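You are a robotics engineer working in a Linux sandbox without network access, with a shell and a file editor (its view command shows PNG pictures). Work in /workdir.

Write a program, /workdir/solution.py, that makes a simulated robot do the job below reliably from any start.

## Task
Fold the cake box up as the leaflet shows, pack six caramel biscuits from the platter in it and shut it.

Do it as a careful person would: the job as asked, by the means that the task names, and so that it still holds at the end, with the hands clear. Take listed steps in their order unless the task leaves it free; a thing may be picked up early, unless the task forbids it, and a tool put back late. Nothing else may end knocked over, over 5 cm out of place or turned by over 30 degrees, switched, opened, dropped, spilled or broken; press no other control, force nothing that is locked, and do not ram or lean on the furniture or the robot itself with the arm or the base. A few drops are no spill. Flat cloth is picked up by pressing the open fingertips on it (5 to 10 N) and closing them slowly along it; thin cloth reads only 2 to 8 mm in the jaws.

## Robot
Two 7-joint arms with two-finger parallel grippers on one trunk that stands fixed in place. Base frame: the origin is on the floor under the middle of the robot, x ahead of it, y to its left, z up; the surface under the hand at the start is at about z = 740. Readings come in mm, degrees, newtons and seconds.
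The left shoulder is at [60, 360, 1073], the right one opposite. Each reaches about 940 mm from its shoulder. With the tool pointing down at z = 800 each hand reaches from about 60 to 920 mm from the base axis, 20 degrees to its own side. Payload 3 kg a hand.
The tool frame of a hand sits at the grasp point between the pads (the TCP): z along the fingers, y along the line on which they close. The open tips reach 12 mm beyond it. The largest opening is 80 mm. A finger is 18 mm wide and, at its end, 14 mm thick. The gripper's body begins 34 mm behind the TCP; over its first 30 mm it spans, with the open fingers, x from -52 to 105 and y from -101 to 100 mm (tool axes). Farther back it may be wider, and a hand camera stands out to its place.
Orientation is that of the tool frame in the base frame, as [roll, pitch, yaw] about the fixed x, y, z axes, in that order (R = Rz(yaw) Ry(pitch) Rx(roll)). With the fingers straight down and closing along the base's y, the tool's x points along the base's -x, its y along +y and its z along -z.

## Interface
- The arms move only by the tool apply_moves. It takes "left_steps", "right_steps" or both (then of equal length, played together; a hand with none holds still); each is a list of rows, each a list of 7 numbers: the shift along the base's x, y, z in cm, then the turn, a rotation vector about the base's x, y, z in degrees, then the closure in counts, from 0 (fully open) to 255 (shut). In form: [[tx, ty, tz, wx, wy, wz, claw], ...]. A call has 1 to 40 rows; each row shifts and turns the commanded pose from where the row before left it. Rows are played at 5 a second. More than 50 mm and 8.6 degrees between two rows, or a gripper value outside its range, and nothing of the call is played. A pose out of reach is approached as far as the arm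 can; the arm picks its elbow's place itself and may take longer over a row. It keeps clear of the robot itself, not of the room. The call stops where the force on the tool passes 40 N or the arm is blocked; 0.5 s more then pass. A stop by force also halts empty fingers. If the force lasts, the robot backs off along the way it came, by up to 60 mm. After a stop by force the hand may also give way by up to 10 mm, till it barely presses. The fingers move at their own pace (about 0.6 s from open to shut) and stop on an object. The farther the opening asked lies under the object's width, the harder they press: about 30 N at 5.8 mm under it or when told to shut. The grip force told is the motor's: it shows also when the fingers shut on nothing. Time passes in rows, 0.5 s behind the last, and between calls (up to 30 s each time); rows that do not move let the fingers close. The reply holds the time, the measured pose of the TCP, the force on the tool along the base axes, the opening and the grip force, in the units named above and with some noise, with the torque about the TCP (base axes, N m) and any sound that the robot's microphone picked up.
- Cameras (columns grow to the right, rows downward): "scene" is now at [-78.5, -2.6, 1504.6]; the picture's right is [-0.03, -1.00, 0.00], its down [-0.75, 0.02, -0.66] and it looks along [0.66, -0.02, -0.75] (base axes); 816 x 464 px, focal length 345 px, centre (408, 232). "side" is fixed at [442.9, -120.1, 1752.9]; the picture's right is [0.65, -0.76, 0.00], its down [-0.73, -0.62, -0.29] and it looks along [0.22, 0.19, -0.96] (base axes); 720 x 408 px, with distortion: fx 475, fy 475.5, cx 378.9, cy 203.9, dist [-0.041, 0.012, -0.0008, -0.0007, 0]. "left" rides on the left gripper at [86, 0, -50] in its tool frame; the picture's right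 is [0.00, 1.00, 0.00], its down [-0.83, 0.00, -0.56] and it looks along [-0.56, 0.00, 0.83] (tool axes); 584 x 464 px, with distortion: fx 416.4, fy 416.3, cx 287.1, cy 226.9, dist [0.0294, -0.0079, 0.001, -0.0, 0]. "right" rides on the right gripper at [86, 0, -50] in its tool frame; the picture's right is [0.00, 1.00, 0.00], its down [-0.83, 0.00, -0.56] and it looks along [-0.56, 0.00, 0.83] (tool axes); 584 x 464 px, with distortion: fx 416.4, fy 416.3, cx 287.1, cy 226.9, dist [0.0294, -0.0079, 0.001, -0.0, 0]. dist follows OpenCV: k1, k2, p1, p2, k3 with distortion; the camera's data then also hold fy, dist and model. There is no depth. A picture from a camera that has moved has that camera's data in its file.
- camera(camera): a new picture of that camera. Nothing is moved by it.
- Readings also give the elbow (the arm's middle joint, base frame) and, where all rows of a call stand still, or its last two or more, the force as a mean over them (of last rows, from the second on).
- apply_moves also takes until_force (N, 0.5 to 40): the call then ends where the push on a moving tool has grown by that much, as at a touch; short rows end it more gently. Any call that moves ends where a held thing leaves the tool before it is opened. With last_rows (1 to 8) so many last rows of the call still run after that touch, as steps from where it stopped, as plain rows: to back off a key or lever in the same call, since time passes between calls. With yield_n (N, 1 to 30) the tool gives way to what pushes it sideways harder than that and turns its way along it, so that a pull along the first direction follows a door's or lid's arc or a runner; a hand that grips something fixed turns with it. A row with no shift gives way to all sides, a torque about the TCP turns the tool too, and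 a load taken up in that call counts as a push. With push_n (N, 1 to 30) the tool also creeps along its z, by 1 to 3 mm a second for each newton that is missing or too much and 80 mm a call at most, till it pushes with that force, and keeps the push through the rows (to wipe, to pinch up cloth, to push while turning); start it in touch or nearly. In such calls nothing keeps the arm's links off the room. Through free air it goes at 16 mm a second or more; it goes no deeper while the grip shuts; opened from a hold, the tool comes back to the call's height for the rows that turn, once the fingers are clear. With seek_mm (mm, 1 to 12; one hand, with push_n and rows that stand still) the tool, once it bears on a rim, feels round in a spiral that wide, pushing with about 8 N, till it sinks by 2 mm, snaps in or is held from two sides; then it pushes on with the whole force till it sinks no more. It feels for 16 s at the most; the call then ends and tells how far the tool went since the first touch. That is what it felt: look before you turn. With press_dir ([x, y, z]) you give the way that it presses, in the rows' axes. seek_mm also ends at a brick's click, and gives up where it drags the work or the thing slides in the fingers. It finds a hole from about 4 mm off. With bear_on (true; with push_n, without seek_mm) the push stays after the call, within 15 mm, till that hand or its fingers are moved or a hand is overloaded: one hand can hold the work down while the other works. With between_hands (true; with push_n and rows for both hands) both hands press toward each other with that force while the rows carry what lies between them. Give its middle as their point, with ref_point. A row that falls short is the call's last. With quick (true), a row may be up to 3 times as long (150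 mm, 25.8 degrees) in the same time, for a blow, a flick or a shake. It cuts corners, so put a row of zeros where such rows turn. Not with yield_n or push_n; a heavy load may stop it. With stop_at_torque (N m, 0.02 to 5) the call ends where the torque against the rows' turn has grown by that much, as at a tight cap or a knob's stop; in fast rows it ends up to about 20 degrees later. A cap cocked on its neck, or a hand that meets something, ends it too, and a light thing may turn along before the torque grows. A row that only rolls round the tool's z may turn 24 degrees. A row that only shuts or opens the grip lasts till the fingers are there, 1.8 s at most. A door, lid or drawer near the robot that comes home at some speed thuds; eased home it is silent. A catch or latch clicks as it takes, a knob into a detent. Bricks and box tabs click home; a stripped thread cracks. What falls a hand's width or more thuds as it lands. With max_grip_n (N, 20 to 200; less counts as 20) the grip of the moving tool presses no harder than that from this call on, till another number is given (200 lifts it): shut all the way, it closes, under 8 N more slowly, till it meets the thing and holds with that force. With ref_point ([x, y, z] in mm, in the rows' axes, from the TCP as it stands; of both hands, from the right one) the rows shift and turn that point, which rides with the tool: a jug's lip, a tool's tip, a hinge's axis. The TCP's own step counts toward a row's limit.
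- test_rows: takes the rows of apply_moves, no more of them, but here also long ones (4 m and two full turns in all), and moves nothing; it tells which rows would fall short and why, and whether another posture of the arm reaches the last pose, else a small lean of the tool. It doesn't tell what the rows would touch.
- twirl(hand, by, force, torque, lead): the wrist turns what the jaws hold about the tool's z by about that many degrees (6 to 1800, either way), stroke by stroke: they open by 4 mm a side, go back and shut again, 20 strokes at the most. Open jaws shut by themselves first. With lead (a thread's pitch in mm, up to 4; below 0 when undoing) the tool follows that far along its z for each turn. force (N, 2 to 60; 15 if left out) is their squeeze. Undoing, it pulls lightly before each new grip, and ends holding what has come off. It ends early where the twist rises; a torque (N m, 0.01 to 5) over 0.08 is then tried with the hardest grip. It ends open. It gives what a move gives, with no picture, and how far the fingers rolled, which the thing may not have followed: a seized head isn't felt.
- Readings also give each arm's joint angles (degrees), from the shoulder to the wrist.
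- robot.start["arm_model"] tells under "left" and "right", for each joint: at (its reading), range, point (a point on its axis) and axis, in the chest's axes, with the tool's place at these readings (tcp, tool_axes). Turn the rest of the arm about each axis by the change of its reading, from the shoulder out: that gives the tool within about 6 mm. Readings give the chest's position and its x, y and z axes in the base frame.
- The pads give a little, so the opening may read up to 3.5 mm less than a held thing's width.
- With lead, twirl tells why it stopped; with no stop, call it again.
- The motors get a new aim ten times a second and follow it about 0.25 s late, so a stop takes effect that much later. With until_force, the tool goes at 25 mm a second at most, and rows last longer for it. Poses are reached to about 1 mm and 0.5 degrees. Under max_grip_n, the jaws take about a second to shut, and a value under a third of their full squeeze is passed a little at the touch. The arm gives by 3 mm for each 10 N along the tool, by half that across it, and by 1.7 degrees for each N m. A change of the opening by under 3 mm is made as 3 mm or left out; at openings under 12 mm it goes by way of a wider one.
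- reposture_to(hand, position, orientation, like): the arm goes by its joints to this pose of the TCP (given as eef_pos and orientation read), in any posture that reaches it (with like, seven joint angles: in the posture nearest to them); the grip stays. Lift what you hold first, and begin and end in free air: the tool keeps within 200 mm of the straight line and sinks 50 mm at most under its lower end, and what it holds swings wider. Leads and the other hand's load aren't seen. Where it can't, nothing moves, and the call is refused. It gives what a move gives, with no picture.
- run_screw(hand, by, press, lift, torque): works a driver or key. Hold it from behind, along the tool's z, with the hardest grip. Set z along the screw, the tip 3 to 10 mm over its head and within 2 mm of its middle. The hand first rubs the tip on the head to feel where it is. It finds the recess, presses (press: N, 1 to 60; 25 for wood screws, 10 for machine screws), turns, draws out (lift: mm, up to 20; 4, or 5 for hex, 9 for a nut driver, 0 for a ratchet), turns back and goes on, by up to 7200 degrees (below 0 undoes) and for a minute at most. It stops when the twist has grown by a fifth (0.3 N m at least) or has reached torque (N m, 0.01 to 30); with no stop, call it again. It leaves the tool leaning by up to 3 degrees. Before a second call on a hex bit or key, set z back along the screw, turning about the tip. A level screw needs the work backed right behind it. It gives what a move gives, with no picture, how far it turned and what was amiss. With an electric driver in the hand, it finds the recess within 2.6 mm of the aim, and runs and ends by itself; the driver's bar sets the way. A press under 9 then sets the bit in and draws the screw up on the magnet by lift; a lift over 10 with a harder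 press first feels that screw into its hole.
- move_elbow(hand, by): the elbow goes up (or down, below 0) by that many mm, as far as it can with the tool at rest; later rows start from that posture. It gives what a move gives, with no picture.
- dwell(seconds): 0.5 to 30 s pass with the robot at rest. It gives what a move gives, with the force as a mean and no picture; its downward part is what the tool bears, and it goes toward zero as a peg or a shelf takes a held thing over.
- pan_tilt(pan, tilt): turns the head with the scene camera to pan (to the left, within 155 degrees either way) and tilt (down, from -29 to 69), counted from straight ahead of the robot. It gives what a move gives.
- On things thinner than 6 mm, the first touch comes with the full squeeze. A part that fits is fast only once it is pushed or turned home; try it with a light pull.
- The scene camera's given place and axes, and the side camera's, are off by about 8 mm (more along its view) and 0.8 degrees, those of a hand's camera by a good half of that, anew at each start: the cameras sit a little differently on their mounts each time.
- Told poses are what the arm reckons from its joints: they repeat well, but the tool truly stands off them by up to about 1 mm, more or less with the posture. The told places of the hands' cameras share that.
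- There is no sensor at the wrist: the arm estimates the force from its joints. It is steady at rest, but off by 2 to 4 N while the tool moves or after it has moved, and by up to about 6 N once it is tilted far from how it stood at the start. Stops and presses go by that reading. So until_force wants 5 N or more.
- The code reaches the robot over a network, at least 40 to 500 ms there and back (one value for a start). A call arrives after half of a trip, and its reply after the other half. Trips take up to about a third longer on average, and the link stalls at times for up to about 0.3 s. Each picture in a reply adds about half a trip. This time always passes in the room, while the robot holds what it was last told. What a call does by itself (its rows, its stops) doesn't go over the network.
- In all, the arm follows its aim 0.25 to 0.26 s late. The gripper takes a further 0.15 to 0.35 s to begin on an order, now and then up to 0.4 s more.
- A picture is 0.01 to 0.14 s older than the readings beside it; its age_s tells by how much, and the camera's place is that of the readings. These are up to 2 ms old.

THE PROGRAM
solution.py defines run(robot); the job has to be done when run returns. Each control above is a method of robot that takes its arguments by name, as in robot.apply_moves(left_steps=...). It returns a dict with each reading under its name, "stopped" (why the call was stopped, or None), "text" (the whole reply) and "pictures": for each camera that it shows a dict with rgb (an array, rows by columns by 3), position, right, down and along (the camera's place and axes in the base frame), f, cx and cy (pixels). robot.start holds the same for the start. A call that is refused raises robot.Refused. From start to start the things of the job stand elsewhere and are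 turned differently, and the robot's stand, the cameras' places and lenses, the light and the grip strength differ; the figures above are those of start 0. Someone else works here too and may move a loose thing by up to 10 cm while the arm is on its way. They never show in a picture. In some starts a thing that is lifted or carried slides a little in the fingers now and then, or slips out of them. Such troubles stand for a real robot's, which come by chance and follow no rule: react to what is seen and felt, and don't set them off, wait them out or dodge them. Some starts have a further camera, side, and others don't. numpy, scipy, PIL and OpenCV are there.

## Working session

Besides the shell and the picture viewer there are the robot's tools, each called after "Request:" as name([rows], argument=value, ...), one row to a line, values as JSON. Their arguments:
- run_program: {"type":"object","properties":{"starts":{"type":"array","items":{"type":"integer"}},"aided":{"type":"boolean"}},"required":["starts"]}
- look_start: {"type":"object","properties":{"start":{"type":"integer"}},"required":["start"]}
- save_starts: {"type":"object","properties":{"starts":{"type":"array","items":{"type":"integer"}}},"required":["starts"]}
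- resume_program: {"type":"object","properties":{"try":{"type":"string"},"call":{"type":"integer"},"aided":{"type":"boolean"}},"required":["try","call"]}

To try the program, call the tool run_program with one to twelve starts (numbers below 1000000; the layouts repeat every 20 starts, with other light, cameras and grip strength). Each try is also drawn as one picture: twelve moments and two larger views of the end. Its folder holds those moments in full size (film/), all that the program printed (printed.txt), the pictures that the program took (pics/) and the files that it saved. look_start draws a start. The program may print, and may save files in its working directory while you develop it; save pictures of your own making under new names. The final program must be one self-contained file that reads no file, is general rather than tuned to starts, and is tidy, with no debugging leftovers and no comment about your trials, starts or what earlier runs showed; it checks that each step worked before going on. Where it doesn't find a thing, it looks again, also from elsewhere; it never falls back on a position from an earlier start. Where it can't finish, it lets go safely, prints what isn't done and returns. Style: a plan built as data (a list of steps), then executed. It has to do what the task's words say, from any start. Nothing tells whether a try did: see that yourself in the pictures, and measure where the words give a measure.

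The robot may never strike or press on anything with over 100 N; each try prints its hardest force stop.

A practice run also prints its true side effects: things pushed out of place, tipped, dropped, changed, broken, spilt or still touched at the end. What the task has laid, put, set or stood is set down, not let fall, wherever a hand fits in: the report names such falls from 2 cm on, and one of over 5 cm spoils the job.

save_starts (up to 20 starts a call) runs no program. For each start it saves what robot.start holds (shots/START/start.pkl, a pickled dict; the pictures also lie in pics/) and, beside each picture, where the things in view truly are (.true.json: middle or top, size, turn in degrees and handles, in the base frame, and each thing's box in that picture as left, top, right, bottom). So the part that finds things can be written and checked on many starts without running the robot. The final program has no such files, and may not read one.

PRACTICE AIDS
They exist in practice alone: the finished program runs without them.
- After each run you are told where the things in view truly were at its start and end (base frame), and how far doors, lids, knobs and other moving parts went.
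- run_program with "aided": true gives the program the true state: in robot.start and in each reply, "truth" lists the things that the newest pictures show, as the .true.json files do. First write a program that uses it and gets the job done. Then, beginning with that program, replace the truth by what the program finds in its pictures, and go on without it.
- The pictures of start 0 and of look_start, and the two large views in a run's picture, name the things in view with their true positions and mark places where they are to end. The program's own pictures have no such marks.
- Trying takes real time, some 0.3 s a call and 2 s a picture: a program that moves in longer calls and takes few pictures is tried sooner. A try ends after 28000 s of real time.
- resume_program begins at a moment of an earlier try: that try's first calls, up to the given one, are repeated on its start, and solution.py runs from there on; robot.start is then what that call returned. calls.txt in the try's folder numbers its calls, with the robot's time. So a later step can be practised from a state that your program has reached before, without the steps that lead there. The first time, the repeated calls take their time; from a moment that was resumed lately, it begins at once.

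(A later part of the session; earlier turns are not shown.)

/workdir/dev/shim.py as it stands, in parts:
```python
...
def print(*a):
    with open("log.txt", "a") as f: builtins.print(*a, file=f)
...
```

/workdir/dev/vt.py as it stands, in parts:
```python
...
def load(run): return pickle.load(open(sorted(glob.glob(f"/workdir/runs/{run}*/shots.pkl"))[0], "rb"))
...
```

Request:
run_program(starts=[205,216,217,200,201,202,203,204], aided=true)

```text
start 205: the program ran to its end; ended at 1294 s after 655 calls; force stops 0; side effects: none; picture: runs/087_start205/film.png
truly, at the start (base frame, mm): cake box middle [629.0, 163.0, 741.0], turned 26.0 degrees; caramel biscuit middle [627.0, -209.0, 758.0], turned 125.0 degrees; cake box inside top [628.0, 165.0, 743.0], turned 26.0 degrees; caramel biscuit middle [621.0, -285.0, 758.0], turned 85.0 degrees; caramel biscuit middle [465.0, -272.0, 758.0], turned -115.0 degrees; caramel biscuit middle [543.0, -279.0, 758.0], turned 165.0 degrees; caramel biscuit middle [471.0, -197.0, 758.0], turned -75.0 degrees; caramel biscuit middle [549.0, -203.0, 758.0], turned -155.0 degrees; platter middle [546.0, -241.0, 744.0], turned 85.0 degrees; red t-shirt middle [776.0, -407.0, 772.0], its own corners (two of the hem, then the upper outer ends) [[758.0, -416.0, 761.0], [779.0, -422.0, 741.0], [795.0, -347.0, 741.0], [800.0, -512.0, 747.0]], the middle of its top edge [838.0, -411.0, 741.0], 19% lying open; cake box right side middle [732.0, 213.0, 741.0], turned to 0.0 degrees (shut 90.0, open 0.0); cake box front wall middle [681.0, 56.0, 741.0], turned to -0.0 degrees (shut 90.0, open 0.0); cake box wall top middle [693.0, 31.0, 741.0], turned to -0.0 degrees (shut 90.0, open 0.0); cake box right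 front ear middle [784.0, 104.0, 741.0], turned to -0.0 degrees (shut 90.0, open 0.0); cake box leaflet middle [921.0, 141.0, 873.0], turned -94.0 degrees; cake box left side middle [526.0, 114.0, 741.0], turned to 0.0 degrees (shut 90.0, open 0.0)
truly, at the end (base frame, mm): cake box middle [537.0, 183.0, 741.0], turned 15.0 degrees; caramel biscuit middle [555.0, 244.0, 753.0], turned 16.0 degrees; cake box inside top [537.0, 184.0, 743.0], turned 15.0 degrees; caramel biscuit middle [488.0, 229.0, 753.0], turned -65.0 degrees; caramel biscuit middle [568.0, 197.0, 753.0], turned -145.0 degrees; caramel biscuit middle [503.0, 177.0, 753.0], turned -25.0 degrees; caramel biscuit middle [582.0, 148.0, 753.0], turned -104.0 degrees; caramel biscuit middle [515.0, 129.0, 753.0], turned 176.0 degrees; cake box wall top middle [561.0, 94.0, 791.0], turned to 86.2 degrees (shut 90.0, open 0.0); cake box left front ear middle [503.0, 79.0, 766.0], turned to 89.6 degrees (shut 90.0, open 0.0); cake box lid flap middle [559.0, 102.0, 771.0], turned to 87.1 degrees (shut 90.0, open 0.0); cake box front wall middle [562.0, 91.0, 766.0], turned to 89.4 degrees (shut 90.0, open 0.0); cake box inner wall middle [560.0, 98.0, 767.0], turned to 93.0 degrees (shut 90.0, open 0.0); cake box lid middle [536.0, 190.0, 791.0], turned to 92.5 degrees (shut 90.0, open 0.0); cake box right front ear middle [619.0, 110.0, 766.0], turned to 89.6 degrees (shut 90.0, open 0.0); cake box left lid wing middle [457.0, 165.0, 772.0], turned to 97.0 degrees (shut 90.0, open 0.0)
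truly, parts that move: cake box right side turns from 90 (shut) to 0 (open) degrees: 0 at the start, 0 to 138.8 on the way, 89.8 at the end; cake box front wall turns from 90 (shut) to 0 (open) degrees: -0 at the start, -0.1 to 90.5 on the way, 89.4 at the end; cake box wall top turns from 90 (shut) to 0 (open) degrees: -0 at the start, -0.2 to 97.7 on the way, 86.2 at the end; cake box right front ear turns from 90 (shut) to 0 (open) degrees: -0 at the start, -8.8 to 147.8 on the way, 89.6 at the end; cake box left side turns from 90 (shut) to 0 (open) degrees: 0 at the start, 0 to 138.8 on the way, 89.9 at the end; cake box back wall turns from 90 (shut) to 0 (open) degrees: -0 at the start, -0.6 to 90.5 on the way, 87.4 at the end; cake box inner wall turns from 90 (shut) to 0 (open) degrees: 0 at the start, 0 to 109.9 on the way, 93 at the end; cake box lid flap turns from 90 (shut) to 0 (open) degrees: 0 at the start, 0 to 114.2 on the way, 87.1 at the end

start 216: the program ran to its end; ended at 1362 s after 654 calls; force stops 0; side effects: none; picture: runs/087_start216/film.png
truly, at the start (base frame, mm): cake box middle [558.0, 196.0, 741.0], turned 19.0 degrees; caramel biscuit middle [629.0, -134.0, 758.0], turned 167.0 degrees; cake box inside top [557.0, 198.0, 743.0], turned 19.0 degrees; caramel biscuit middle [555.0, -54.0, 758.0], turned -73.0 degrees; caramel biscuit middle [707.0, -139.0, 758.0], turned 87.0 degrees; caramel biscuit middle [551.0, -130.0, 758.0], turned -113.0 degrees; caramel biscuit middle [633.0, -58.0, 758.0], turned -153.0 degrees; caramel biscuit middle [711.0, -63.0, 758.0], turned 127.0 degrees; cake box right side middle [665.0, 234.0, 741.0], turned to 0.0 degrees (shut 90.0, open 0.0); cake box right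 back ear middle [626.0, 346.0, 741.0], turned to 0.0 degrees (shut 90.0, open 0.0); cake box back wall middle [518.0, 309.0, 741.0], turned to -0.0 degrees (shut 90.0, open 0.0); cake box right front ear middle [705.0, 120.0, 741.0], turned to -0.0 degrees (shut 90.0, open 0.0); cake box front wall middle [597.0, 83.0, 741.0], turned to -0.0 degrees (shut 90.0, open 0.0); cake box left side middle [450.0, 158.0, 741.0], turned to 0.0 degrees (shut 90.0, open 0.0); cake box left back ear middle [411.0, 270.0, 741.0], turned to 0.0 degrees (shut 90.0, open 0.0); cake box right lid wing middle [578.0, 454.0, 741.0], turned to 0.0 degrees (shut 90.0, open 0.0)
truly, at the end (base frame, mm): cake box middle [539.0, 183.0, 741.0], turned 15.0 degrees; caramel biscuit middle [558.0, 245.0, 753.0], turned 17.0 degrees; cake box inside top [538.0, 185.0, 743.0], turned 15.0 degrees; caramel biscuit middle [492.0, 231.0, 753.0], turned -63.0 degrees; caramel biscuit middle [571.0, 197.0, 753.0], turned -24.0 degrees; caramel biscuit middle [503.0, 181.0, 753.0], turned -144.0 degrees; caramel biscuit middle [585.0, 150.0, 753.0], turned -104.0 degrees; caramel biscuit middle [517.0, 131.0, 753.0], turned 176.0 degrees; cake box wall top middle [562.0, 95.0, 791.0], turned to 88.0 degrees (shut 90.0, open 0.0); cake box left front ear middle [504.0, 80.0, 766.0], turned to 89.6 degrees (shut 90.0, open 0.0); cake box lid flap middle [560.0, 103.0, 769.0], turned to 86.8 degrees (shut 90.0, open 0.0); cake box front wall middle [563.0, 92.0, 766.0], turned to 89.4 degrees (shut 90.0, open 0.0); cake box inner wall middle [561.0, 99.0, 767.0], turned to 91.2 degrees (shut 90.0, open 0.0); cake box right front ear middle [620.0, 110.0, 766.0], turned to 89.6 degrees (shut 90.0,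 open 0.0); cake box lid middle [537.0, 190.0, 790.0], turned to 92.9 degrees (shut 90.0, open 0.0); cake box left lid wing middle [457.0, 166.0, 771.0], turned to 95.6 degrees (shut 90.0, open 0.0)
truly, parts that move: cake box right side turns from 90 (shut) to 0 (open) degrees: 0 at the start, 0 to 138.1 on the way, 89.7 at the end; cake box right back ear turns from 90 (shut) to 0 (open) degrees: 0 at the start, -7.3 to 146.6 on the way, 89.4 at the end; cake box back wall turns from 90 (shut) to 0 (open) degrees: -0 at the start, -0 to 90.5 on the way, 87.5 at the end; cake box right front ear turns from 90 (shut) to 0 (open) degrees: -0 at the start, -7.3 to 149.2 on the way, 89.6 at the end; cake box front wall turns from 90 (shut) to 0 (open) degrees: -0 at the start, -0.4 to 90.9 on the way, 89.4 at the end; cake box left side turns from 90 (shut) to 0 (open) degrees: 0 at the start, 0 to 137.5 on the way, 89.9 at the end; cake box left back ear turns from 90 (shut) to 0 (open) degrees: 0 at the start, -6.2 to 147.2 on the way, 89.4 at the end; cake box right lid wing turns from 90 (shut) to 0 (open) degrees: 0 at the start, 0 to 164.7 on the way, 96.6 at the end

start 217: the program ran to its end; ended at 1310 s after 656 calls; force stops 0; side effects: none; picture: runs/087_start217/film.png
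truly, at the start (base frame, mm): cake box middle [650.0, 203.0, 741.0], turned 0.0 degrees; caramel biscuit middle [496.0, -154.0, 758.0], turned -51.0 degrees; cake box inside top [650.0, 205.0, 743.0], turned 0.0 degrees; caramel biscuit middle [574.0, -156.0, 758.0], turned 29.0 degrees; caramel biscuit middle [498.0, -78.0, 758.0], turned -91.0 degrees; caramel biscuit middle [654.0, -81.0, 758.0], turned 69.0 degrees; caramel biscuit middle [576.0, -80.0, 758.0], turned -11.0 degrees; caramel biscuit middle [652.0, -157.0, 758.0], turned 109.0 degrees; cake box left side middle [536.0, 203.0, 741.0], turned to 0.0 degrees (shut 90.0, open 0.0); cake box left front ear middle [536.0, 83.0, 741.0], turned to -0.0 degrees (shut 90.0, open 0.0); cake box left back ear middle [536.0, 322.0, 741.0], turned to 0.0 degrees (shut 90.0, open 0.0); cake box front wall middle [650.0, 84.0, 741.0], turned to -0.0 degrees (shut 90.0, open 0.0); red t-shirt middle [776.0, -307.0, 772.0], its own corners (two of the hem, then the upper outer ends) [[758.0, -316.0, 761.0], [779.0, -322.0, 741.0], [795.0, -247.0, 741.0], [800.0, -412.0, 747.0]], the middle of its top edge [838.0, -311.0, 741.0], 19% lying open; cake box wall top middle [650.0, 56.0, 741.0], turned to -0.0 degrees (shut 90.0, open 0.0); cake box inner wall middle [650.0, 29.0, 741.0], turned to 0.0 degrees (shut 90.0, open 0.0); cake box back wall middle [650.0, 323.0, 741.0], turned to -0.0 degrees (shut 90.0, open 0.0)
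truly, at the end (base frame, mm): cake box middle [535.0, 181.0, 741.0], turned 15.0 degrees; caramel biscuit middle [552.0, 242.0, 753.0], turned -1.0 degrees; cake box inside top [534.0, 183.0, 743.0], turned 15.0 degrees; caramel biscuit middle [487.0, 227.0, 753.0], turned 79.0 degrees; caramel biscuit middle [565.0, 193.0, 753.0], turned 158.0 degrees; caramel biscuit middle [501.0, 176.0, 753.0], turned 38.0 degrees; caramel biscuit middle [579.0, 143.0, 753.0], turned 118.0 degrees; caramel biscuit middle [513.0, 126.0, 753.0], turned -162.0 degrees; cake box wall top middle [558.0, 93.0, 791.0], turned to 86.1 degrees (shut 90.0, open 0.0); cake box left front ear middle [500.0, 78.0, 766.0], turned to 89.6 degrees (shut 90.0, open 0.0); cake box lid flap middle [556.0, 101.0, 769.0], turned to 86.8 degrees (shut 90.0, open 0.0); cake box front wall middle [559.0, 89.0, 766.0], turned to 89.4 degrees (shut 90.0, open 0.0); cake box inner wall middle [557.0, 96.0, 767.0], turned to 93.0 degrees (shut 90.0, open 0.0); cake box right front ear middle [616.0, 108.0, 766.0], turned to 89.6 degrees (shut 90.0, open 0.0); cake box lid middle [533.0, 188.0, 790.0], turned to 92.8 degrees (shut 90.0, open 0.0); cake box left lid wing middle [453.0, 164.0, 771.0], turned to 95.6 degrees (shut 90.0, open 0.0)
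truly, parts that move: cake box left side turns from 90 (shut) to 0 (open) degrees: 0 at the start, 0 to 139.7 on the way, 90.1 at the end; cake box left front ear turns from 90 (shut) to 0 (open) degrees: -0 at the start, -10.8 to 150 on the way, 89.6 at the end; cake box left back ear turns from 90 (shut) to 0 (open) degrees: 0 at the start, -10.8 to 150.8 on the way, 89.4 at the end; cake box front wall turns from 90 (shut) to 0 (open) degrees: -0 at the start, -0.1 to 90.7 on the way, 89.4 at the end; cake box wall top turns from 90 (shut) to 0 (open) degrees: -0 at the start, -0.2 to 97.5 on the way, 86.1 at the end; cake box inner wall turns from 90 (shut) to 0 (open) degrees: 0 at the start, -0.1 to 108 on the way, 93 at the end; cake box back wall turns from 90 (shut) to 0 (open) degrees: -0 at the start, -0.5 to 90.5 on the way, 87.5 at the end; cake box right side turns from 90 (shut) to 0 (open) degrees: 0 at the start, 0 to 139.1 on the way, 89.7 at the end

start 200: the program ran to its end; ended at 1225 s after 656 calls; force stops 0; side effects: none; picture: runs/087_start200/film.png
truly, at the start (base frame, mm): cake box middle [527.0, 110.0, 741.0], turned -3.0 degrees; caramel biscuit middle [764.0, -233.0, 758.0], turned 82.0 degrees; cake box inside top [527.0, 112.0, 743.0], turned -3.0 degrees; caramel biscuit middle [775.0, -158.0, 758.0], turned 122.0 degrees; caramel biscuit middle [687.0, -223.0, 758.0], turned 162.0 degrees; caramel biscuit middle [698.0, -147.0, 758.0], turned -158.0 degrees; caramel biscuit middle [610.0, -212.0, 758.0], turned -118.0 degrees; caramel biscuit middle [621.0, -136.0, 758.0], turned -78.0 degrees; cake box back wall middle [534.0, 229.0, 741.0], turned to -0.0 degrees (shut 90.0, open 0.0);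 cake box left back ear middle [420.0, 236.0, 741.0], turned to 0.0 degrees (shut 90.0, open 0.0); cake box left side middle [413.0, 117.0, 741.0], turned to -0.0 degrees (shut 90.0, open 0.0); cake box right back ear middle [648.0, 222.0, 741.0], turned to 0.0 degrees (shut 90.0, open 0.0); cake box lid middle [541.0, 343.0, 741.0], turned to 0.0 degrees (shut 90.0, open 0.0); cake box right side middle [641.0, 103.0, 741.0], turned to 0.0 degrees (shut 90.0, open 0.0); cake box left lid wing middle [437.0, 353.0, 741.0], turned to 0.0 degrees (shut 90.0, open 0.0); cake box front wall middle [519.0, -9.0, 741.0], turned to -0.0 degrees (shut 90.0, open 0.0)
truly, at the end (base frame, mm): cake box middle [539.0, 187.0, 741.0], turned 14.0 degrees; caramel biscuit middle [558.0, 249.0, 753.0], turned 11.0 degrees; caramel biscuit middle [493.0, 233.0, 753.0], turned -69.0 degrees; caramel biscuit middle [571.0, 200.0, 753.0], turned -26.0 degrees; caramel biscuit middle [506.0, 183.0, 753.0], turned 138.0 degrees; caramel biscuit middle [583.0, 150.0, 753.0], turned -108.0 degrees; caramel biscuit middle [519.0, 134.0, 753.0], turned 171.0 degrees; cake box wall top middle [561.0, 98.0, 791.0], turned to 85.0 degrees (shut 90.0, open 0.0); cake box left front ear middle [502.0, 84.0, 766.0], turned to 89.6 degrees (shut 90.0, open 0.0); cake box lid flap middle [559.0, 106.0, 769.0], turned to 86.8 degrees (shut 90.0, open 0.0); cake box front wall middle [562.0, 95.0, 766.0], turned to 89.4 degrees (shut 90.0, open 0.0); cake box inner wall middle [560.0, 102.0, 767.0], turned to 94.2 degrees (shut 90.0, open 0.0); cake box right front ear middle [619.0, 112.0, 766.0], turned to 89.6 degrees (shut 90.0, open 0.0); cake box lid middle [537.0, 194.0, 790.0], turned to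 92.8 degrees (shut 90.0, open 0.0); cake box left lid wing middle [458.0, 171.0, 771.0], turned to 98.3 degrees (shut 90.0, open 0.0); cake box left side middle [452.0, 165.0, 766.0], turned to 89.6 degrees (shut 90.0, open 0.0)
truly, parts that move: cake box back wall turns from 90 (shut) to 0 (open) degrees: -0 at the start, -0.6 to 90.5 on the way, 87.5 at the end; cake box left back ear turns from 90 (shut) to 0 (open) degrees: 0 at the start, -10.8 to 144 on the way, 89.4 at the end; cake box left side turns from 90 (shut) to 0 (open) degrees: -0 at the start, -0 to 139.8 on the way, 89.6 at the end; cake box right back ear turns from 90 (shut) to 0 (open) degrees: 0 at the start, -4.7 to 148.6 on the way, 89.4 at the end; cake box lid turns from 90 (shut) to 0 (open) degrees: 0 at the start, -2.7 to 92.9 on the way, 92.8 at the end; cake box right side turns from 90 (shut) to 0 (open) degrees: 0 at the start, 0 to 136.8 on the way, 89.9 at the end; cake box left lid wing turns from 90 (shut) to 0 (open) degrees: 0 at the start, 0 to 168.2 on the way, 98.3 at the end; cake box front wall turns from 90 (shut) to 0 (open) degrees: -0 at the start, -0 to 90.5 on the way, 89.4 at the end

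start 201: the program ran to its end; ended at 1192 s after 643 calls; force stops 0; side effects: none; picture: runs/087_start201/film.png
truly, at the start (base frame, mm): cake box middle [558.0, 197.0, 741.0], turned -5.0 degrees; caramel biscuit middle [628.0, -85.0, 758.0], turned 58.0 degrees; cake box inside top [558.0, 198.0, 743.0], turned -5.0 degrees; caramel biscuit middle [552.0, -69.0, 758.0], turned -22.0 degrees; caramel biscuit middle [460.0, -128.0, 758.0], turned -62.0 degrees; caramel biscuit middle [613.0, -159.0, 758.0], turned 98.0 degrees; caramel biscuit middle [475.0, -53.0, 758.0], turned -102.0 degrees; caramel biscuit middle [536.0, -143.0, 758.0], turned 18.0 degrees; cake box right side middle [672.0, 186.0, 741.0], turned to 0.0 degrees (shut 90.0, open 0.0); cake box back wall middle [569.0, 315.0, 741.0], turned to -0.0 degrees (shut 90.0, open 0.0); cake box right back ear middle [683.0, 304.0, 741.0], turned to 0.0 degrees (shut 90.0, open 0.0); cake box front wall middle [547.0, 78.0, 741.0], turned to -0.0 degrees (shut 90.0, open 0.0); cake box right front ear middle [660.0, 66.0, 741.0], turned to -0.0 degrees (shut 90.0, open 0.0); cake box left side middle [444.0, 207.0, 741.0], turned to 0.0 degrees (shut 90.0, open 0.0); cake box wall top middle [544.0, 50.0, 741.0], turned to -0.0 degrees (shut 90.0, open 0.0); cake box left back ear middle [456.0, 325.0, 741.0], turned to 0.0 degrees (shut 90.0, open 0.0)
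truly, at the end (base frame, mm): cake box middle [538.0, 183.0, 741.0], turned 15.0 degrees; caramel biscuit middle [557.0, 247.0, 753.0], turned -12.0 degrees; cake box inside top [538.0, 184.0, 743.0], turned 15.0 degrees; caramel biscuit middle [490.0, 228.0, 753.0], turned 69.0 degrees; caramel biscuit middle [568.0, 197.0, 753.0], turned 149.0 degrees; caramel biscuit middle [503.0, 179.0, 753.0], turned 27.0 degrees; caramel biscuit middle [583.0, 146.0, 753.0], turned 108.0 degrees; caramel biscuit middle [516.0, 131.0, 753.0], turned -172.0 degrees; cake box wall top middle [561.0, 94.0, 791.0], turned to 84.1 degrees (shut 90.0, open 0.0); cake box left front ear middle [503.0, 79.0, 766.0], turned to 89.6 degrees (shut 90.0, open 0.0); cake box lid flap middle [559.0, 102.0, 771.0], turned to 87.2 degrees (shut 90.0, open 0.0); cake box front wall middle [562.0, 91.0, 766.0], turned to 89.4 degrees (shut 90.0, open 0.0); cake box inner wall middle [560.0, 98.0, 767.0], turned to 95.0 degrees (shut 90.0, open 0.0); cake box lid middle [536.0, 190.0, 791.0], turned to 92.4 degrees (shut 90.0, open 0.0); cake box right front ear middle [620.0, 110.0, 766.0], turned to 89.6 degrees (shut 90.0, open 0.0); cake box left lid wing middle [456.0, 165.0, 772.0], turned to 94.7 degrees (shut 90.0, open 0.0)
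truly, parts that move: cake box right side turns from 90 (shut) to 0 (open) degrees: 0 at the start, 0 to 139.3 on the way, 89.9 at the end; cake box back wall turns from 90 (shut) to 0 (open) degrees: -0 at the start, -0.7 to 90.5 on the way, 87.4 at the end; cake box right back ear turns from 90 (shut) to 0 (open) degrees: 0 at the start, -9.9 to 147.3 on the way, 89.4 at the end; cake box front wall turns from 90 (shut) to 0 (open) degrees: -0 at the start, -0 to 90.8 on the way, 89.4 at the end; cake box right front ear turns from 90 (shut) to 0 (open) degrees: -0 at the start, -1 to 150.7 on the way, 89.6 at the end; cake box left side turns from 90 (shut) to 0 (open) degrees: 0 at the start, 0 to 139.6 on the way, 90 at the end; cake box wall top turns from 90 (shut) to 0 (open) degrees: -0 at the start, -0.2 to 98.1 on the way, 84.1 at the end; cake box left back ear turns from 90 (shut) to 0 (open) degrees: 0 at the start, -10.5 to 148.8 on the way, 89.4 at the end

start 202: the program ran to its end; ended at 1467 s after 673 calls; force stops 0; side effects: none; picture: runs/087_start202/film.png
truly, at the start (base frame, mm): cake box middle [645.0, 196.0, 741.0], turned -12.0 degrees; caramel biscuit middle [707.0, -149.0, 758.0], turned 98.0 degrees; cake box inside top [646.0, 197.0, 743.0], turned -12.0 degrees; caramel biscuit middle [619.0, -85.0, 758.0], turned -142.0 degrees; caramel biscuit middle [630.0, -160.0, 758.0], turned 178.0 degrees; caramel biscuit middle [553.0, -171.0, 758.0], turned -102.0 degrees; caramel biscuit middle [696.0, -74.0, 758.0], turned 138.0 degrees; caramel biscuit middle [542.0, -96.0, 758.0], turned -62.0 degrees; cake box left side middle [534.0, 219.0, 741.0], turned to 0.0 degrees (shut 90.0, open 0.0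); cake box left front ear middle [509.0, 101.0, 741.0], turned to -0.0 degrees (shut 90.0, open 0.0); cake box front wall middle [621.0, 79.0, 741.0], turned to -0.0 degrees (shut 90.0, open 0.0); cake box wall top middle [616.0, 52.0, 741.0], turned to -0.0 degrees (shut 90.0, open 0.0); cake box inner wall middle [610.0, 25.0, 741.0], turned to 0.0 degrees (shut 90.0, open 0.0); red t-shirt middle [776.0, -357.0, 772.0], its own corners (two of the hem, then the upper outer ends) [[758.0, -366.0, 761.0], [779.0, -372.0, 741.0], [795.0, -297.0, 741.0], [800.0, -462.0, 747.0]], the middle of its top edge [838.0, -361.0, 741.0], 19% lying open; cake box left back ear middle [558.0, 335.0, 741.0], turned to 0.0 degrees (shut 90.0, open 0.0); cake box right side middle [757.0, 172.0, 741.0], turned to 0.0 degrees (shut 90.0, open 0.0)
truly, at the end (base frame, mm): cake box middle [539.0, 185.0, 741.0], turned 17.0 degrees; caramel biscuit middle [555.0, 248.0, 753.0], turned 29.0 degrees; cake box inside top [538.0, 187.0, 743.0], turned 17.0 degrees; caramel biscuit middle [491.0, 228.0, 753.0], turned -51.0 degrees; caramel biscuit middle [571.0, 200.0, 753.0], turned -131.0 degrees; caramel biscuit middle [504.0, 180.0, 753.0], turned -11.0 degrees; caramel biscuit middle [585.0, 151.0, 753.0], turned -92.0 degrees; caramel biscuit middle [520.0, 132.0, 753.0], turned -171.0 degrees; cake box wall top middle [565.0, 98.0, 791.0], turned to 83.4 degrees (shut 90.0, open 0.0); cake box left front ear middle [507.0, 80.0, 766.0], turned to 89.6 degrees (shut 90.0, open 0.0); cake box lid flap middle [563.0, 106.0, 771.0], turned to 87.2 degrees (shut 90.0, open 0.0); cake box front wall middle [566.0, 95.0, 766.0], turned to 89.5 degrees (shut 90.0, open 0.0); cake box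 inner wall middle [564.0, 101.0, 767.0], turned to 95.7 degrees (shut 90.0, open 0.0); cake box lid middle [537.0, 192.0, 791.0], turned to 92.4 degrees (shut 90.0, open 0.0); cake box right front ear middle [623.0, 115.0, 766.0], turned to 89.6 degrees (shut 90.0, open 0.0); cake box left lid wing middle [458.0, 165.0, 772.0], turned to 96.6 degrees (shut 90.0, open 0.0)
truly, parts that move: cake box left side turns from 90 (shut) to 0 (open) degrees: 0 at the start, 0 to 138.9 on the way, 89.8 at the end; cake box left front ear turns from 90 (shut) to 0 (open) degrees: -0 at the start, -9 to 149.5 on the way, 89.6 at the end; cake box front wall turns from 90 (shut) to 0 (open) degrees: -0 at the start, -0.2 to 91 on the way, 89.5 at the end; cake box wall top turns from 90 (shut) to 0 (open) degrees: -0 at the start, -0.2 to 96.9 on the way, 83.4 at the end; cake box inner wall turns from 90 (shut) to 0 (open) degrees: 0 at the start, 0 to 109.7 on the way, 95.7 at the end; cake box left back ear turns from 90 (shut) to 0 (open) degrees: 0 at the start, -9 to 149.2 on the way, 89.4 at the end; cake box right side turns from 90 (shut) to 0 (open) degrees: 0 at the start, 0 to 139.9 on the way, 90 at the end; cake box right front ear turns from 90 (shut) to 0 (open) degrees: -0 at the start, -0.7 to 149.1 on the way, 89.6 at the end

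start 203: the program ran to its end; ended at 1187 s after 639 calls; force stops 0; side effects: none; picture: runs/087_start203/film.png
truly, at the start (base frame, mm): cake box middle [619.0, 153.0, 741.0], turned 12.0 degrees; caramel biscuit middle [577.0, -248.0, 758.0], turned 140.0 degrees; cake box inside top [618.0, 155.0, 743.0], turned 12.0 degrees; caramel biscuit middle [551.0, -175.0, 758.0], turned -140.0 degrees; caramel biscuit middle [479.0, -201.0, 758.0], turned 180.0 degrees; caramel biscuit middle [603.0, -322.0, 758.0], turned 60.0 degrees; caramel biscuit middle [505.0, -274.0, 758.0], turned 100.0 degrees; caramel biscuit middle [532.0, -347.0, 758.0], turned 20.0 degrees; cake box left side middle [507.0, 130.0, 741.0], turned to 0.0 degrees (shut 90.0, open 0.0); cake box left front ear middle [531.0, 12.0, 741.0], turned to -0.0 degrees (shut 90.0, open 0.0); cake box front wall middle [643.0, 36.0, 741.0], turned to -0.0 degrees (shut 90.0, open 0.0); cake box wall top middle [648.0, 9.0, 741.0], turned to -0.0 degrees (shut 90.0, open 0.0); cake box left back ear middle [483.0, 246.0, 741.0], turned to 0.0 degrees (shut 90.0, open 0.0); platter middle [541.0, -261.0, 744.0], turned 20.0 degrees; cake box inner wall middle [654.0, -18.0, 741.0], turned to 0.0 degrees (shut 90.0, open 0.0); cake box back wall middle [595.0, 270.0, 741.0], turned to -0.0 degrees (shut 90.0, open 0.0)
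truly, at the end (base frame, mm): cake box middle [538.0, 183.0, 741.0], turned 15.0 degrees; caramel biscuit middle [556.0, 246.0, 753.0], turned -50.0 degrees; cake box inside top [537.0, 185.0, 743.0], turned 15.0 degrees; caramel biscuit middle [490.0, 226.0, 753.0], turned -89.0 degrees; caramel biscuit middle [570.0, 197.0, 753.0], turned -129.0 degrees; caramel biscuit middle [504.0, 180.0, 753.0], turned -170.0 degrees; caramel biscuit middle [584.0, 146.0, 753.0], turned 150.0 degrees; caramel biscuit middle [518.0, 129.0, 753.0], turned 110.0 degrees; cake box wall top middle [562.0, 95.0, 791.0], turned to 81.0 degrees (shut 90.0, open 0.0); cake box left front ear middle [504.0, 79.0, 766.0], turned to 89.6 degrees (shut 90.0, open 0.0); cake box lid flap middle [560.0, 103.0, 771.0], turned to 87.4 degrees (shut 90.0, open 0.0); cake box front wall middle [563.0, 92.0, 766.0], turned to 89.5 degrees (shut 90.0, open 0.0); cake box inner wall middle [561.0, 99.0, 767.0], turned to 98.0 degrees (shut 90.0, open 0.0); cake box lid middle [536.0, 190.0, 791.0], turned to 92.2 degrees (shut 90.0, open 0.0); cake box right front ear middle [620.0, 111.0, 766.0], turned to 89.6 degrees (shut 90.0, open 0.0); cake box left lid wing middle [456.0, 165.0, 772.0], turned to 93.5 degrees (shut 90.0, open 0.0)
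truly, parts that move: cake box left side turns from 90 (shut) to 0 (open) degrees: 0 at the start, 0 to 138.9 on the way, 89.6 at the end; cake box left front ear turns from 90 (shut) to 0 (open) degrees: -0 at the start, -8.9 to 150.4 on the way, 89.6 at the end; cake box front wall turns from 90 (shut) to 0 (open) degrees: -0 at the start, -0.2 to 90.5 on the way, 89.5 at the end; cake box wall top turns from 90 (shut) to 0 (open) degrees: -0 at the start, -0.2 to 97.6 on the way, 81 at the end; cake box left back ear turns from 90 (shut) to 0 (open) degrees: 0 at the start, -8.9 to 149.3 on the way, 89.4 at the end; cake box inner wall turns from 90 (shut) to 0 (open) degrees: 0 at the start, 0 to 109.8 on the way, 98 at the end; cake box back wall turns from 90 (shut) to 0 (open) degrees: -0 at the start, -0 to 90.5 on the way, 87.4 at the end; cake box lid flap turns from 90 (shut) to 0 (open) degrees: 0 at the start, 0 to 109.9 on the way, 87.4 at the end

start 204: the program ran to its end; ended at 1566 s after 711 calls; force stops 0; side effects: none; picture: runs/087_start204/film.png
truly, at the start (base frame, mm): cake box middle [548.0, 227.0, 741.0], turned 15.0 degrees; caramel biscuit middle [472.0, -178.0, 758.0], turned -26.0 degrees; cake box inside top [548.0, 228.0, 743.0], turned 15.0 degrees; caramel biscuit middle [609.0, -71.0, 758.0], turned 174.0 degrees; caramel biscuit middle [506.0, -108.0, 758.0], turned 54.0 degrees; caramel biscuit middle [540.0, -38.0, 758.0], turned 134.0 degrees; caramel biscuit middle [575.0, -141.0, 758.0], turned 94.0 degrees; caramel biscuit middle [541.0, -211.0, 758.0], turned 14.0 degrees; cake box right side middle [658.0, 257.0, 741.0], turned to 0.0 degrees (shut 90.0, open 0.0); cake box right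 back ear middle [627.0, 371.0, 741.0], turned to 0.0 degrees (shut 90.0, open 0.0); cake box back wall middle [517.0, 342.0, 741.0], turned to -0.0 degrees (shut 90.0, open 0.0); platter middle [540.0, -124.0, 744.0], turned -26.0 degrees; cake box right front ear middle [690.0, 140.0, 741.0], turned to -0.0 degrees (shut 90.0, open 0.0); cake box front wall middle [579.0, 112.0, 741.0], turned to -0.0 degrees (shut 90.0, open 0.0); cake box right lid wing middle [586.0, 482.0, 741.0], turned to 0.0 degrees (shut 90.0, open 0.0); cake box left side middle [438.0, 197.0, 741.0], turned to 0.0 degrees (shut 90.0, open 0.0)
truly, at the end (base frame, mm): cake box middle [535.0, 183.0, 741.0], turned 15.0 degrees; caramel biscuit middle [553.0, 246.0, 753.0], turned -136.0 degrees; cake box inside top [535.0, 184.0, 743.0], turned 15.0 degrees; caramel biscuit middle [487.0, 229.0, 753.0], turned -98.0 degrees; caramel biscuit middle [565.0, 195.0, 753.0], turned 144.0 degrees; caramel biscuit middle [501.0, 179.0, 753.0], turned -177.0 degrees; caramel biscuit middle [579.0, 148.0, 753.0], turned 64.0 degrees; caramel biscuit middle [512.0, 130.0, 753.0], turned 104.0 degrees; cake box wall top middle [558.0, 94.0, 791.0], turned to 86.7 degrees (shut 90.0, open 0.0); cake box left front ear middle [500.0, 79.0, 766.0], turned to 89.6 degrees (shut 90.0, open 0.0); cake box lid flap middle [556.0, 102.0, 770.0], turned to 86.8 degrees (shut 90.0, open 0.0); cake box front wall middle [559.0, 91.0, 766.0], turned to 89.4 degrees (shut 90.0, open 0.0); cake box inner wall middle [557.0, 98.0, 767.0], turned to 92.4 degrees (shut 90.0, open 0.0); cake box lid middle [533.0, 189.0, 790.0], turned to 92.8 degrees (shut 90.0, open 0.0); cake box right front ear middle [617.0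, 110.0, 766.0], turned to 89.6 degrees (shut 90.0, open 0.0); cake box left lid wing middle [454.0, 165.0, 771.0], turned to 95.4 degrees (shut 90.0, open 0.0)
truly, parts that move: cake box right side turns from 90 (shut) to 0 (open) degrees: 0 at the start, 0 to 139.3 on the way, 89.7 at the end; cake box right back ear turns from 90 (shut) to 0 (open) degrees: 0 at the start, -9.9 to 147.7 on the way, 89.4 at the end; cake box back wall turns from 90 (shut) to 0 (open) degrees: -0 at the start, -0.5 to 90.5 on the way, 87.5 at the end; cake box right front ear turns from 90 (shut) to 0 (open) degrees: -0 at the start, -9.9 to 148 on the way, 89.6 at the end; cake box front wall turns from 90 (shut) to 0 (open) degrees: -0 at the start, -0.1 to 90.6 on the way, 89.4 at the end; cake box right lid wing turns from 90 (shut) to 0 (open) degrees: 0 at the start, 0 to 161.5 on the way, 94.8 at the end; cake box left side turns from 90 (shut) to 0 (open) degrees: 0 at the start, 0 to 139.2 on the way, 90 at the end; cake box lid turns from 90 (shut) to 0 (open) degrees: -0 at the start, -2.7 to 92.8 on the way, 92.8 at the end
```

```bash
cd /workdir; dev/B 087 200
```

```text
### /workdir/runs/087_start200
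== slide the box clear of the edge (real 923 s)
The box is folded, packed with six biscuits and shut.
### /workdir/runs/087_start201
== slide the box clear of the edge (real 851 s)
The box is folded, packed with six biscuits and shut.
### /workdir/runs/087_start202
== slide the box clear of the edge (real 1003 s)
The box is folded, packed with six biscuits and shut.
### /workdir/runs/087_start203
== slide the box clear of the edge (real 887 s)
The box is folded, packed with six biscuits and shut.
### /workdir/runs/087_start204
== pack biscuit 3 (real 877 s)
   [1258] apply R[ -53. -259.   49.] F[0. 1. 0.] w42.4 ['stopped in row 5 (right hand): the held thing left the tool; the commanded pose is now the measured one']
pack biscuit 3: a move was stopped: stopped in row 5 (right hand): the held thing left the tool; the commanded pose is now the measured one
== slide the box clear of the edge (real 1098 s)
The box is folded, packed with six biscuits and shut.
### /workdir/runs/087_start205
== slide the box clear of the edge (real 924 s)
The box is folded, packed with six biscuits and shut.
### /workdir/runs/087_start216
== slide the box clear of the edge (real 961 s)
The box is folded, packed with six biscuits and shut.
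### /workdir/runs/087_start217
== slide the box clear of the edge (real 942 s)
The box is folded, packed with six biscuits and shut.
```

View /workdir/runs/087_start203/film.png

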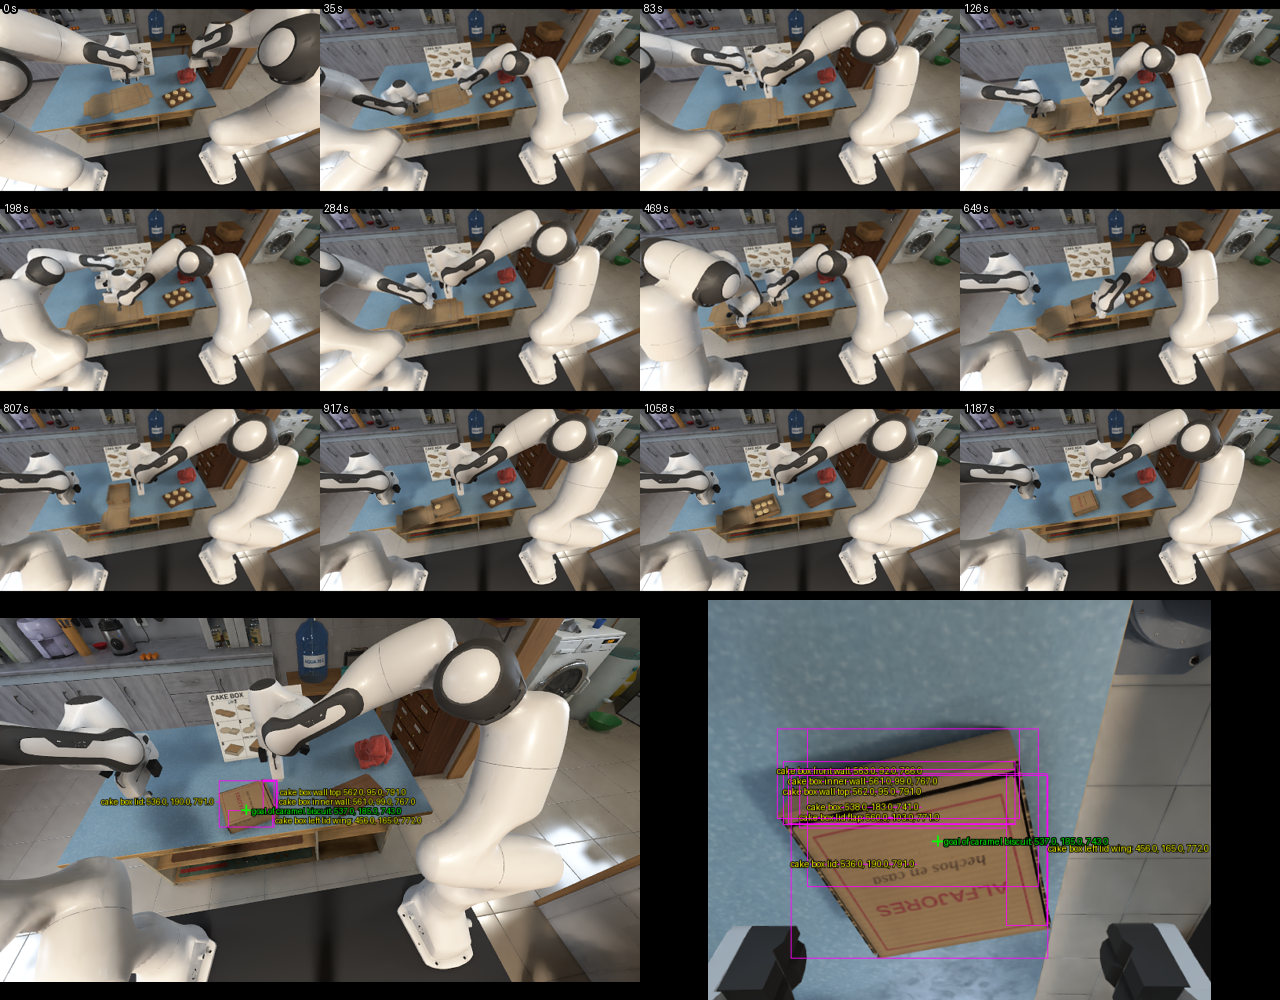

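```bash
cd /workdir; for s in 203 202 216 205; do echo "# $s"; awk '/^== lock/{p=1} p' runs/087_start$s/log.txt | grep -E "^==|survey \[|click" | grep -v "below\|next\|grip" | sed -E 's/ #[0-9]+ \[[^]]*\] err\[[^]]*\]//' | awk '/^==/{printf "\n%s:", substr($0,4,18); next} /click/{printf " <%s>", substr($0,4,80); next} {for(i=1;i<=NF;i++) if($i ~ /^(wt|iw|FW)/) printf " %s", $i; printf " |"}'; echo; done
```

```text
# 203

lock the front wal: <[603] apply R[-10. -92.   6.] F[-4.  4. 12.] w12.9 ['heard: click, click']> FW89 wt86/81 iw93/98 |
crease the back wa: FW88 wt86/81 iw93/98 | FW89 wt86/81 iw93/98 |
crease the tuck fl: FW89 wt86 iw93 | FW89 wt86 iw93 |
stand the near win: FW89 wt86 iw93 |
stand the far wing: FW89 wt86 iw93 |
pack biscuit 1 (re: FW89 wt86/81 iw93/98 | FW88 wt86/81 iw93/98 |
pack biscuit 2 (re: FW89 wt86/81 iw93/98 |
pack biscuit 3 (re: FW89 wt86/81 iw93/98 |
pack biscuit 4 (re: FW89 wt86/81 iw93/98 |
pack biscuit 5 (re: FW89 wt86/81 iw93/98 |
pack biscuit 6 (re: FW89 wt86/81 iw93/98 |
tuck the lid in (r: FW91 wt86/81 iw93/98 |
press the lid home: FW91 wt86/81 iw93/98 |
slide the box clea: FW90 wt86/81 iw93/98 |
# 202

lock the front wal: <[766] apply R[ -9. -93.   6.] F[-1.  3. 17.] w12.9 ['heard: click, click']> FW89 wt86/83 iw93/96 |
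crease the back wa: FW91 wt86/83 iw93/96 | FW91 wt86/83 iw93/96 |
crease the tuck fl: FW91 wt86 iw93 | FW91 wt86 iw93 |
stand the near win: FW91 wt86 iw93 |
stand the far wing: FW91 wt86 iw93 |
pack biscuit 1 (re: FW91 wt86/83 iw93/96 | FW90 wt86/83 iw93/96 |
pack biscuit 2 (re: FW90 wt86/83 iw93/96 |
pack biscuit 3 (re: FW91 wt86/83 iw93/96 |
pack biscuit 4 (re: FW91 wt86/83 iw93/96 |
pack biscuit 5 (re: FW91 wt86/83 iw93/96 |
pack biscuit 6 (re: FW91 wt86/83 iw93/96 |
tuck the lid in (r: FW91 wt86/83 iw93/96 |
press the lid home: FW91 wt86/83 iw93/96 |
slide the box clea: FW92/90 wt86/83 iw93/96 |
# 216

lock the front wal: <[699] apply R[ -9. -93.   6.] F[-3.  2. 16.] w13.0 ['heard: click, click']> FW89 wt86/88 iw93 |
crease the back wa: FW89 wt86/88 iw93 | FW89 wt86 iw93 |
crease the tuck fl: FW89 wt86 iw93 | FW89 wt86 iw93 |
stand the near win: FW89 wt86 iw93 |
stand the far wing: FW89 wt86 iw93 |
pack biscuit 1 (re: FW89 wt86 iw93 | FW89 wt86 iw93 |
pack biscuit 2 (re: FW89 wt86 iw93 |
pack biscuit 3 (re: FW89 wt86 iw93 |
pack biscuit 4 (re: FW89 wt86 iw93 |
pack biscuit 5 (re: FW89 wt86 iw93 |
pack biscuit 6 (re: FW89 wt86 iw93 |
tuck the lid in (r: FW89 wt86 iw93 |
press the lid home: FW89 wt86 iw93 |
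slide the box clea: FW90 wt86 iw93 |
# 205

lock the front wal: <[668] apply R[ -9. -93.   6.] F[-0.  3. 19.] w13.2 ['heard: click, click']> FW90 wt86 iw93 |
crease the back wa: FW90 wt86 iw93 | FW90 wt86 iw93 |
crease the tuck fl: FW90 wt86 iw93 | FW90 wt86 iw93 |
stand the near win: FW90 wt86 iw93 |
stand the far wing: FW90 wt86 iw93 |
pack biscuit 1 (re: FW90 wt86 iw93 | FW90 wt86 iw93 |
pack biscuit 2 (re: FW90 wt86 iw93 |
pack biscuit 3 (re: FW90 wt86 iw93 |
pack biscuit 4 (re: FW90 wt86 iw93 |
pack biscuit 5 (re: FW90 wt86 iw93 |
pack biscuit 6 (re: FW90 wt86 iw93 |
tuck the lid in (r: FW90 wt86 iw93 |
press the lid home: FW90 wt86 iw93 |
slide the box clea: FW91 wt86 iw93 |
```

```bash
cd /workdir; python3 - <<'E'
import pickle,glob
for s in (203,202,201,200,216,205,217,204):
    S=pickle.load(open(f'runs/087_start{s}/shots.pkl','rb'))
    out=[];last=None
    for lab,cam,pic,truth,r in S:
        for t in truth or []:
            if t['name']=='cake box wall top' and t['now']>10:
                v=(lab[:9],round(t['now']))
                if last is None or v[1]!=last[1]: out.append(v)
                last=v
    print(s,out)
E
```

```text
203 [('lock the ', 81)]
202 [('lock the ', 83)]
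201 [('lock the ', 84)]
200 [('lock the ', 85)]
216 [('lock the ', 88)]
205 [('lock the ', 86)]
217 [('lock the ', 86)]
204 [('lock the ', 87)]
```

```bash
cd /workdir; cat dev/state.py; cat dev/x5.py; cat dev/X; grep -n "lock the front" -A4 runs/087_start203/log.txt | cut -c1-200; awk '$0 ~ /^ *3[0-9][0-9]/' runs/087_start203/calls.txt | sed -n 1,80p | cut -c1-100 | grep -n -i "camera" 
```

```text
#!/usr/bin/env python3
"""state.py run line-pattern : print code that restores a Job from a run's log (last survey before/at the pattern)"""
import sys, re, glob
log = open(glob.glob(f"/workdir/runs/{sys.argv[1]}*/log.txt")[0]).read().split("\n")
table = [l for l in log if l.startswith("   table")][-1]
end = [i for i, l in enumerate(log) if sys.argv[2] in l][0]
line = [l for l in log[:end + 1] if l.startswith((" survey", " calibrate"))][-1]
nums = lambda s: [float(v) for v in s.split()]
print(f'''def restore(robot):
    job = Job(robot); eyes = job.eyes
    eyes.table = Place(*{nums(re.search(r"\[(.*?)\]", table).group(1))})
    eyes.mounts.update({{k: vec(*v) for k, v in {table[table.index("{"):]}.items()}})
    folds = dict.fromkeys(Box.NAMES, 0.0); back = {{v: k for k, v in ABBR.items()}}
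    folds.update({{back[a]: float(b) for a, b in {re.findall(r" ([A-Za-z]+)(-?\d+)", line)}}})
    eyes.settle_on(Box({nums(re.search(r"#\d+ \[(.*?)\]", line).group(1))}, folds))
    eyes.packed = np.pad(np.reshape({(re.search(r"(\[\[.*\]\])", line) or [0, "[]"])[1]}, (-1, 2)).astype(float), ((0, 0), (0, 1)), constant_values=13)
    eyes.filled = eyes.packed.copy()
    eyes.blues = dict.fromkeys(CAMERAS, eyes.shot("scene").blue)
    return job
''')
def run(robot):
  try:
    job = restore(robot); hands, eyes = job.hands, job.eyes
    eyes.settle_on(Box(vec(*eyes.box.place) + ERR, eyes.box.folds))
    step = [s for s in PLAN if s.label == "lock the front wall"][0]
    inner, go = Hands.call, Hands.go
    def call(self, control, **arguments):
        try: inner(self, control, **arguments)
        finally:
            p = self.here("right").point
            if (control == "dwell" or "right_steps" in arguments) and p[2] < 75 and p[1] > -140:
                r = self.readings; q = self.frame.local_pose(self.measured("right", 0))
                tag = f"{(q.point + 12 * q.axes[:, 2])[1:]} F{(self.force('right') @ self.frame.axes).round()} w{self.width('right'):.1f} g{self.grip('right'):.0f}"
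                state(job, tag, ("scene",)) if LOOK else print("    ", tag)
    def go2(self, *a, **k):
        r = k.get("right")
        if BREAK and isinstance(r, Pose) and r.opening == 0 and r.point[2] < 25:
            w = BREAK.pop(0)
            if w < 36: go(self, pace=5, rest=6, right=shift(r, opening=w))
            raise Trouble("TEST")
        go(self, *a, **k)
    Hands.call, Hands.go = call, go2
    job.bring = lambda station, bring=job.bring, n=[0]: (n.append(0), len(n) > 2 and bring(station))
    job.carry_out(step)
  except Exception: print(traceback.format_exc())
  finally: save()
LOOK = False
BREAK = []
ERR = (-1.5, -2.5, -1)
#!/bin/bash
# X start "ERR" : build the front wall experiment
cd /workdir; sed -i "s/^ERR = .*/ERR = ($2)/" dev/x5.py; python3 dev/build.py dev/shim.py dev/x0_$1.py dev/x6.py dev/x5.py; python3 -m py_compile solution.py
27:== lock the front wall (real 425 s)
28-   [603] apply R[-10. -92.   6.] F[-4.  4. 12.] w12.9 ['heard: click, click']
29- survey [621] #59 [462.2 237.9   0.5] err[-1.  0.  0.] 0.96 FW89 wt86/81 iw93/98 ns90 nfe88 nbe89 fs91 ffe88 fbe88  
30-== crease the back wall (real 471 s)
31- survey [644] #62 [490.9 175.2  14.9] err[-1.  0.  0.] 0.96 FW88 wt86/81 iw93/98 ns90 nfe88 nbe89 fs91 ffe88 fbe89  
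3:302 574.2 s camera
29:328 620.9 s camera
30:329 621.0 s camera
33:332 625.8 s camera
45:344 643.6 s camera
46:345 643.8 s camera
49:348 647.4 s camera
72:371 702.8 s camera
73:372 702.9 s camera
76:375 707.9 s camera
```

```bash
cd /workdir; python3 - <<'E'
import pickle,glob
out=[]
for d in sorted(glob.glob('runs/06[12]_*')+glob.glob('runs/074_*')):
    try: S=pickle.load(open(d+'/shots.pkl','rb'))
    except Exception as e: continue
    v=None
    for lab,cam,pic,truth,r in S:
        for t in truth or []:
            if t['name']=='cake box wall top': v=t['now']
    out.append((d[5:],v))
print(out)
E
```

```text
[('061_start101', 80.4), ('061_start102', 80.5), ('061_start103', 80.5), ('061_start104', 80.3), ('061_start107', 79.8), ('061_start109', 80.1), ('061_start110', 76.6), ('061_start119', 80.2), ('062_start100', 80.2), ('062_start108', 80.5), ('062_start111', 75.8), ('062_start112', 74.6), ('062_start113', 79.9), ('062_start114', 80.0), ('062_start115', 80.3), ('062_start116', 76.0), ('062_start118', 75.5), ('074_start120', 76.5), ('074_start123', 83.6), ('074_start125', 41.0), ('074_start126', 85.0), ('074_start131', 90.6), ('074_start136', 53.5), ('074_start137', 76.7), ('074_start139', 80.4)]
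```

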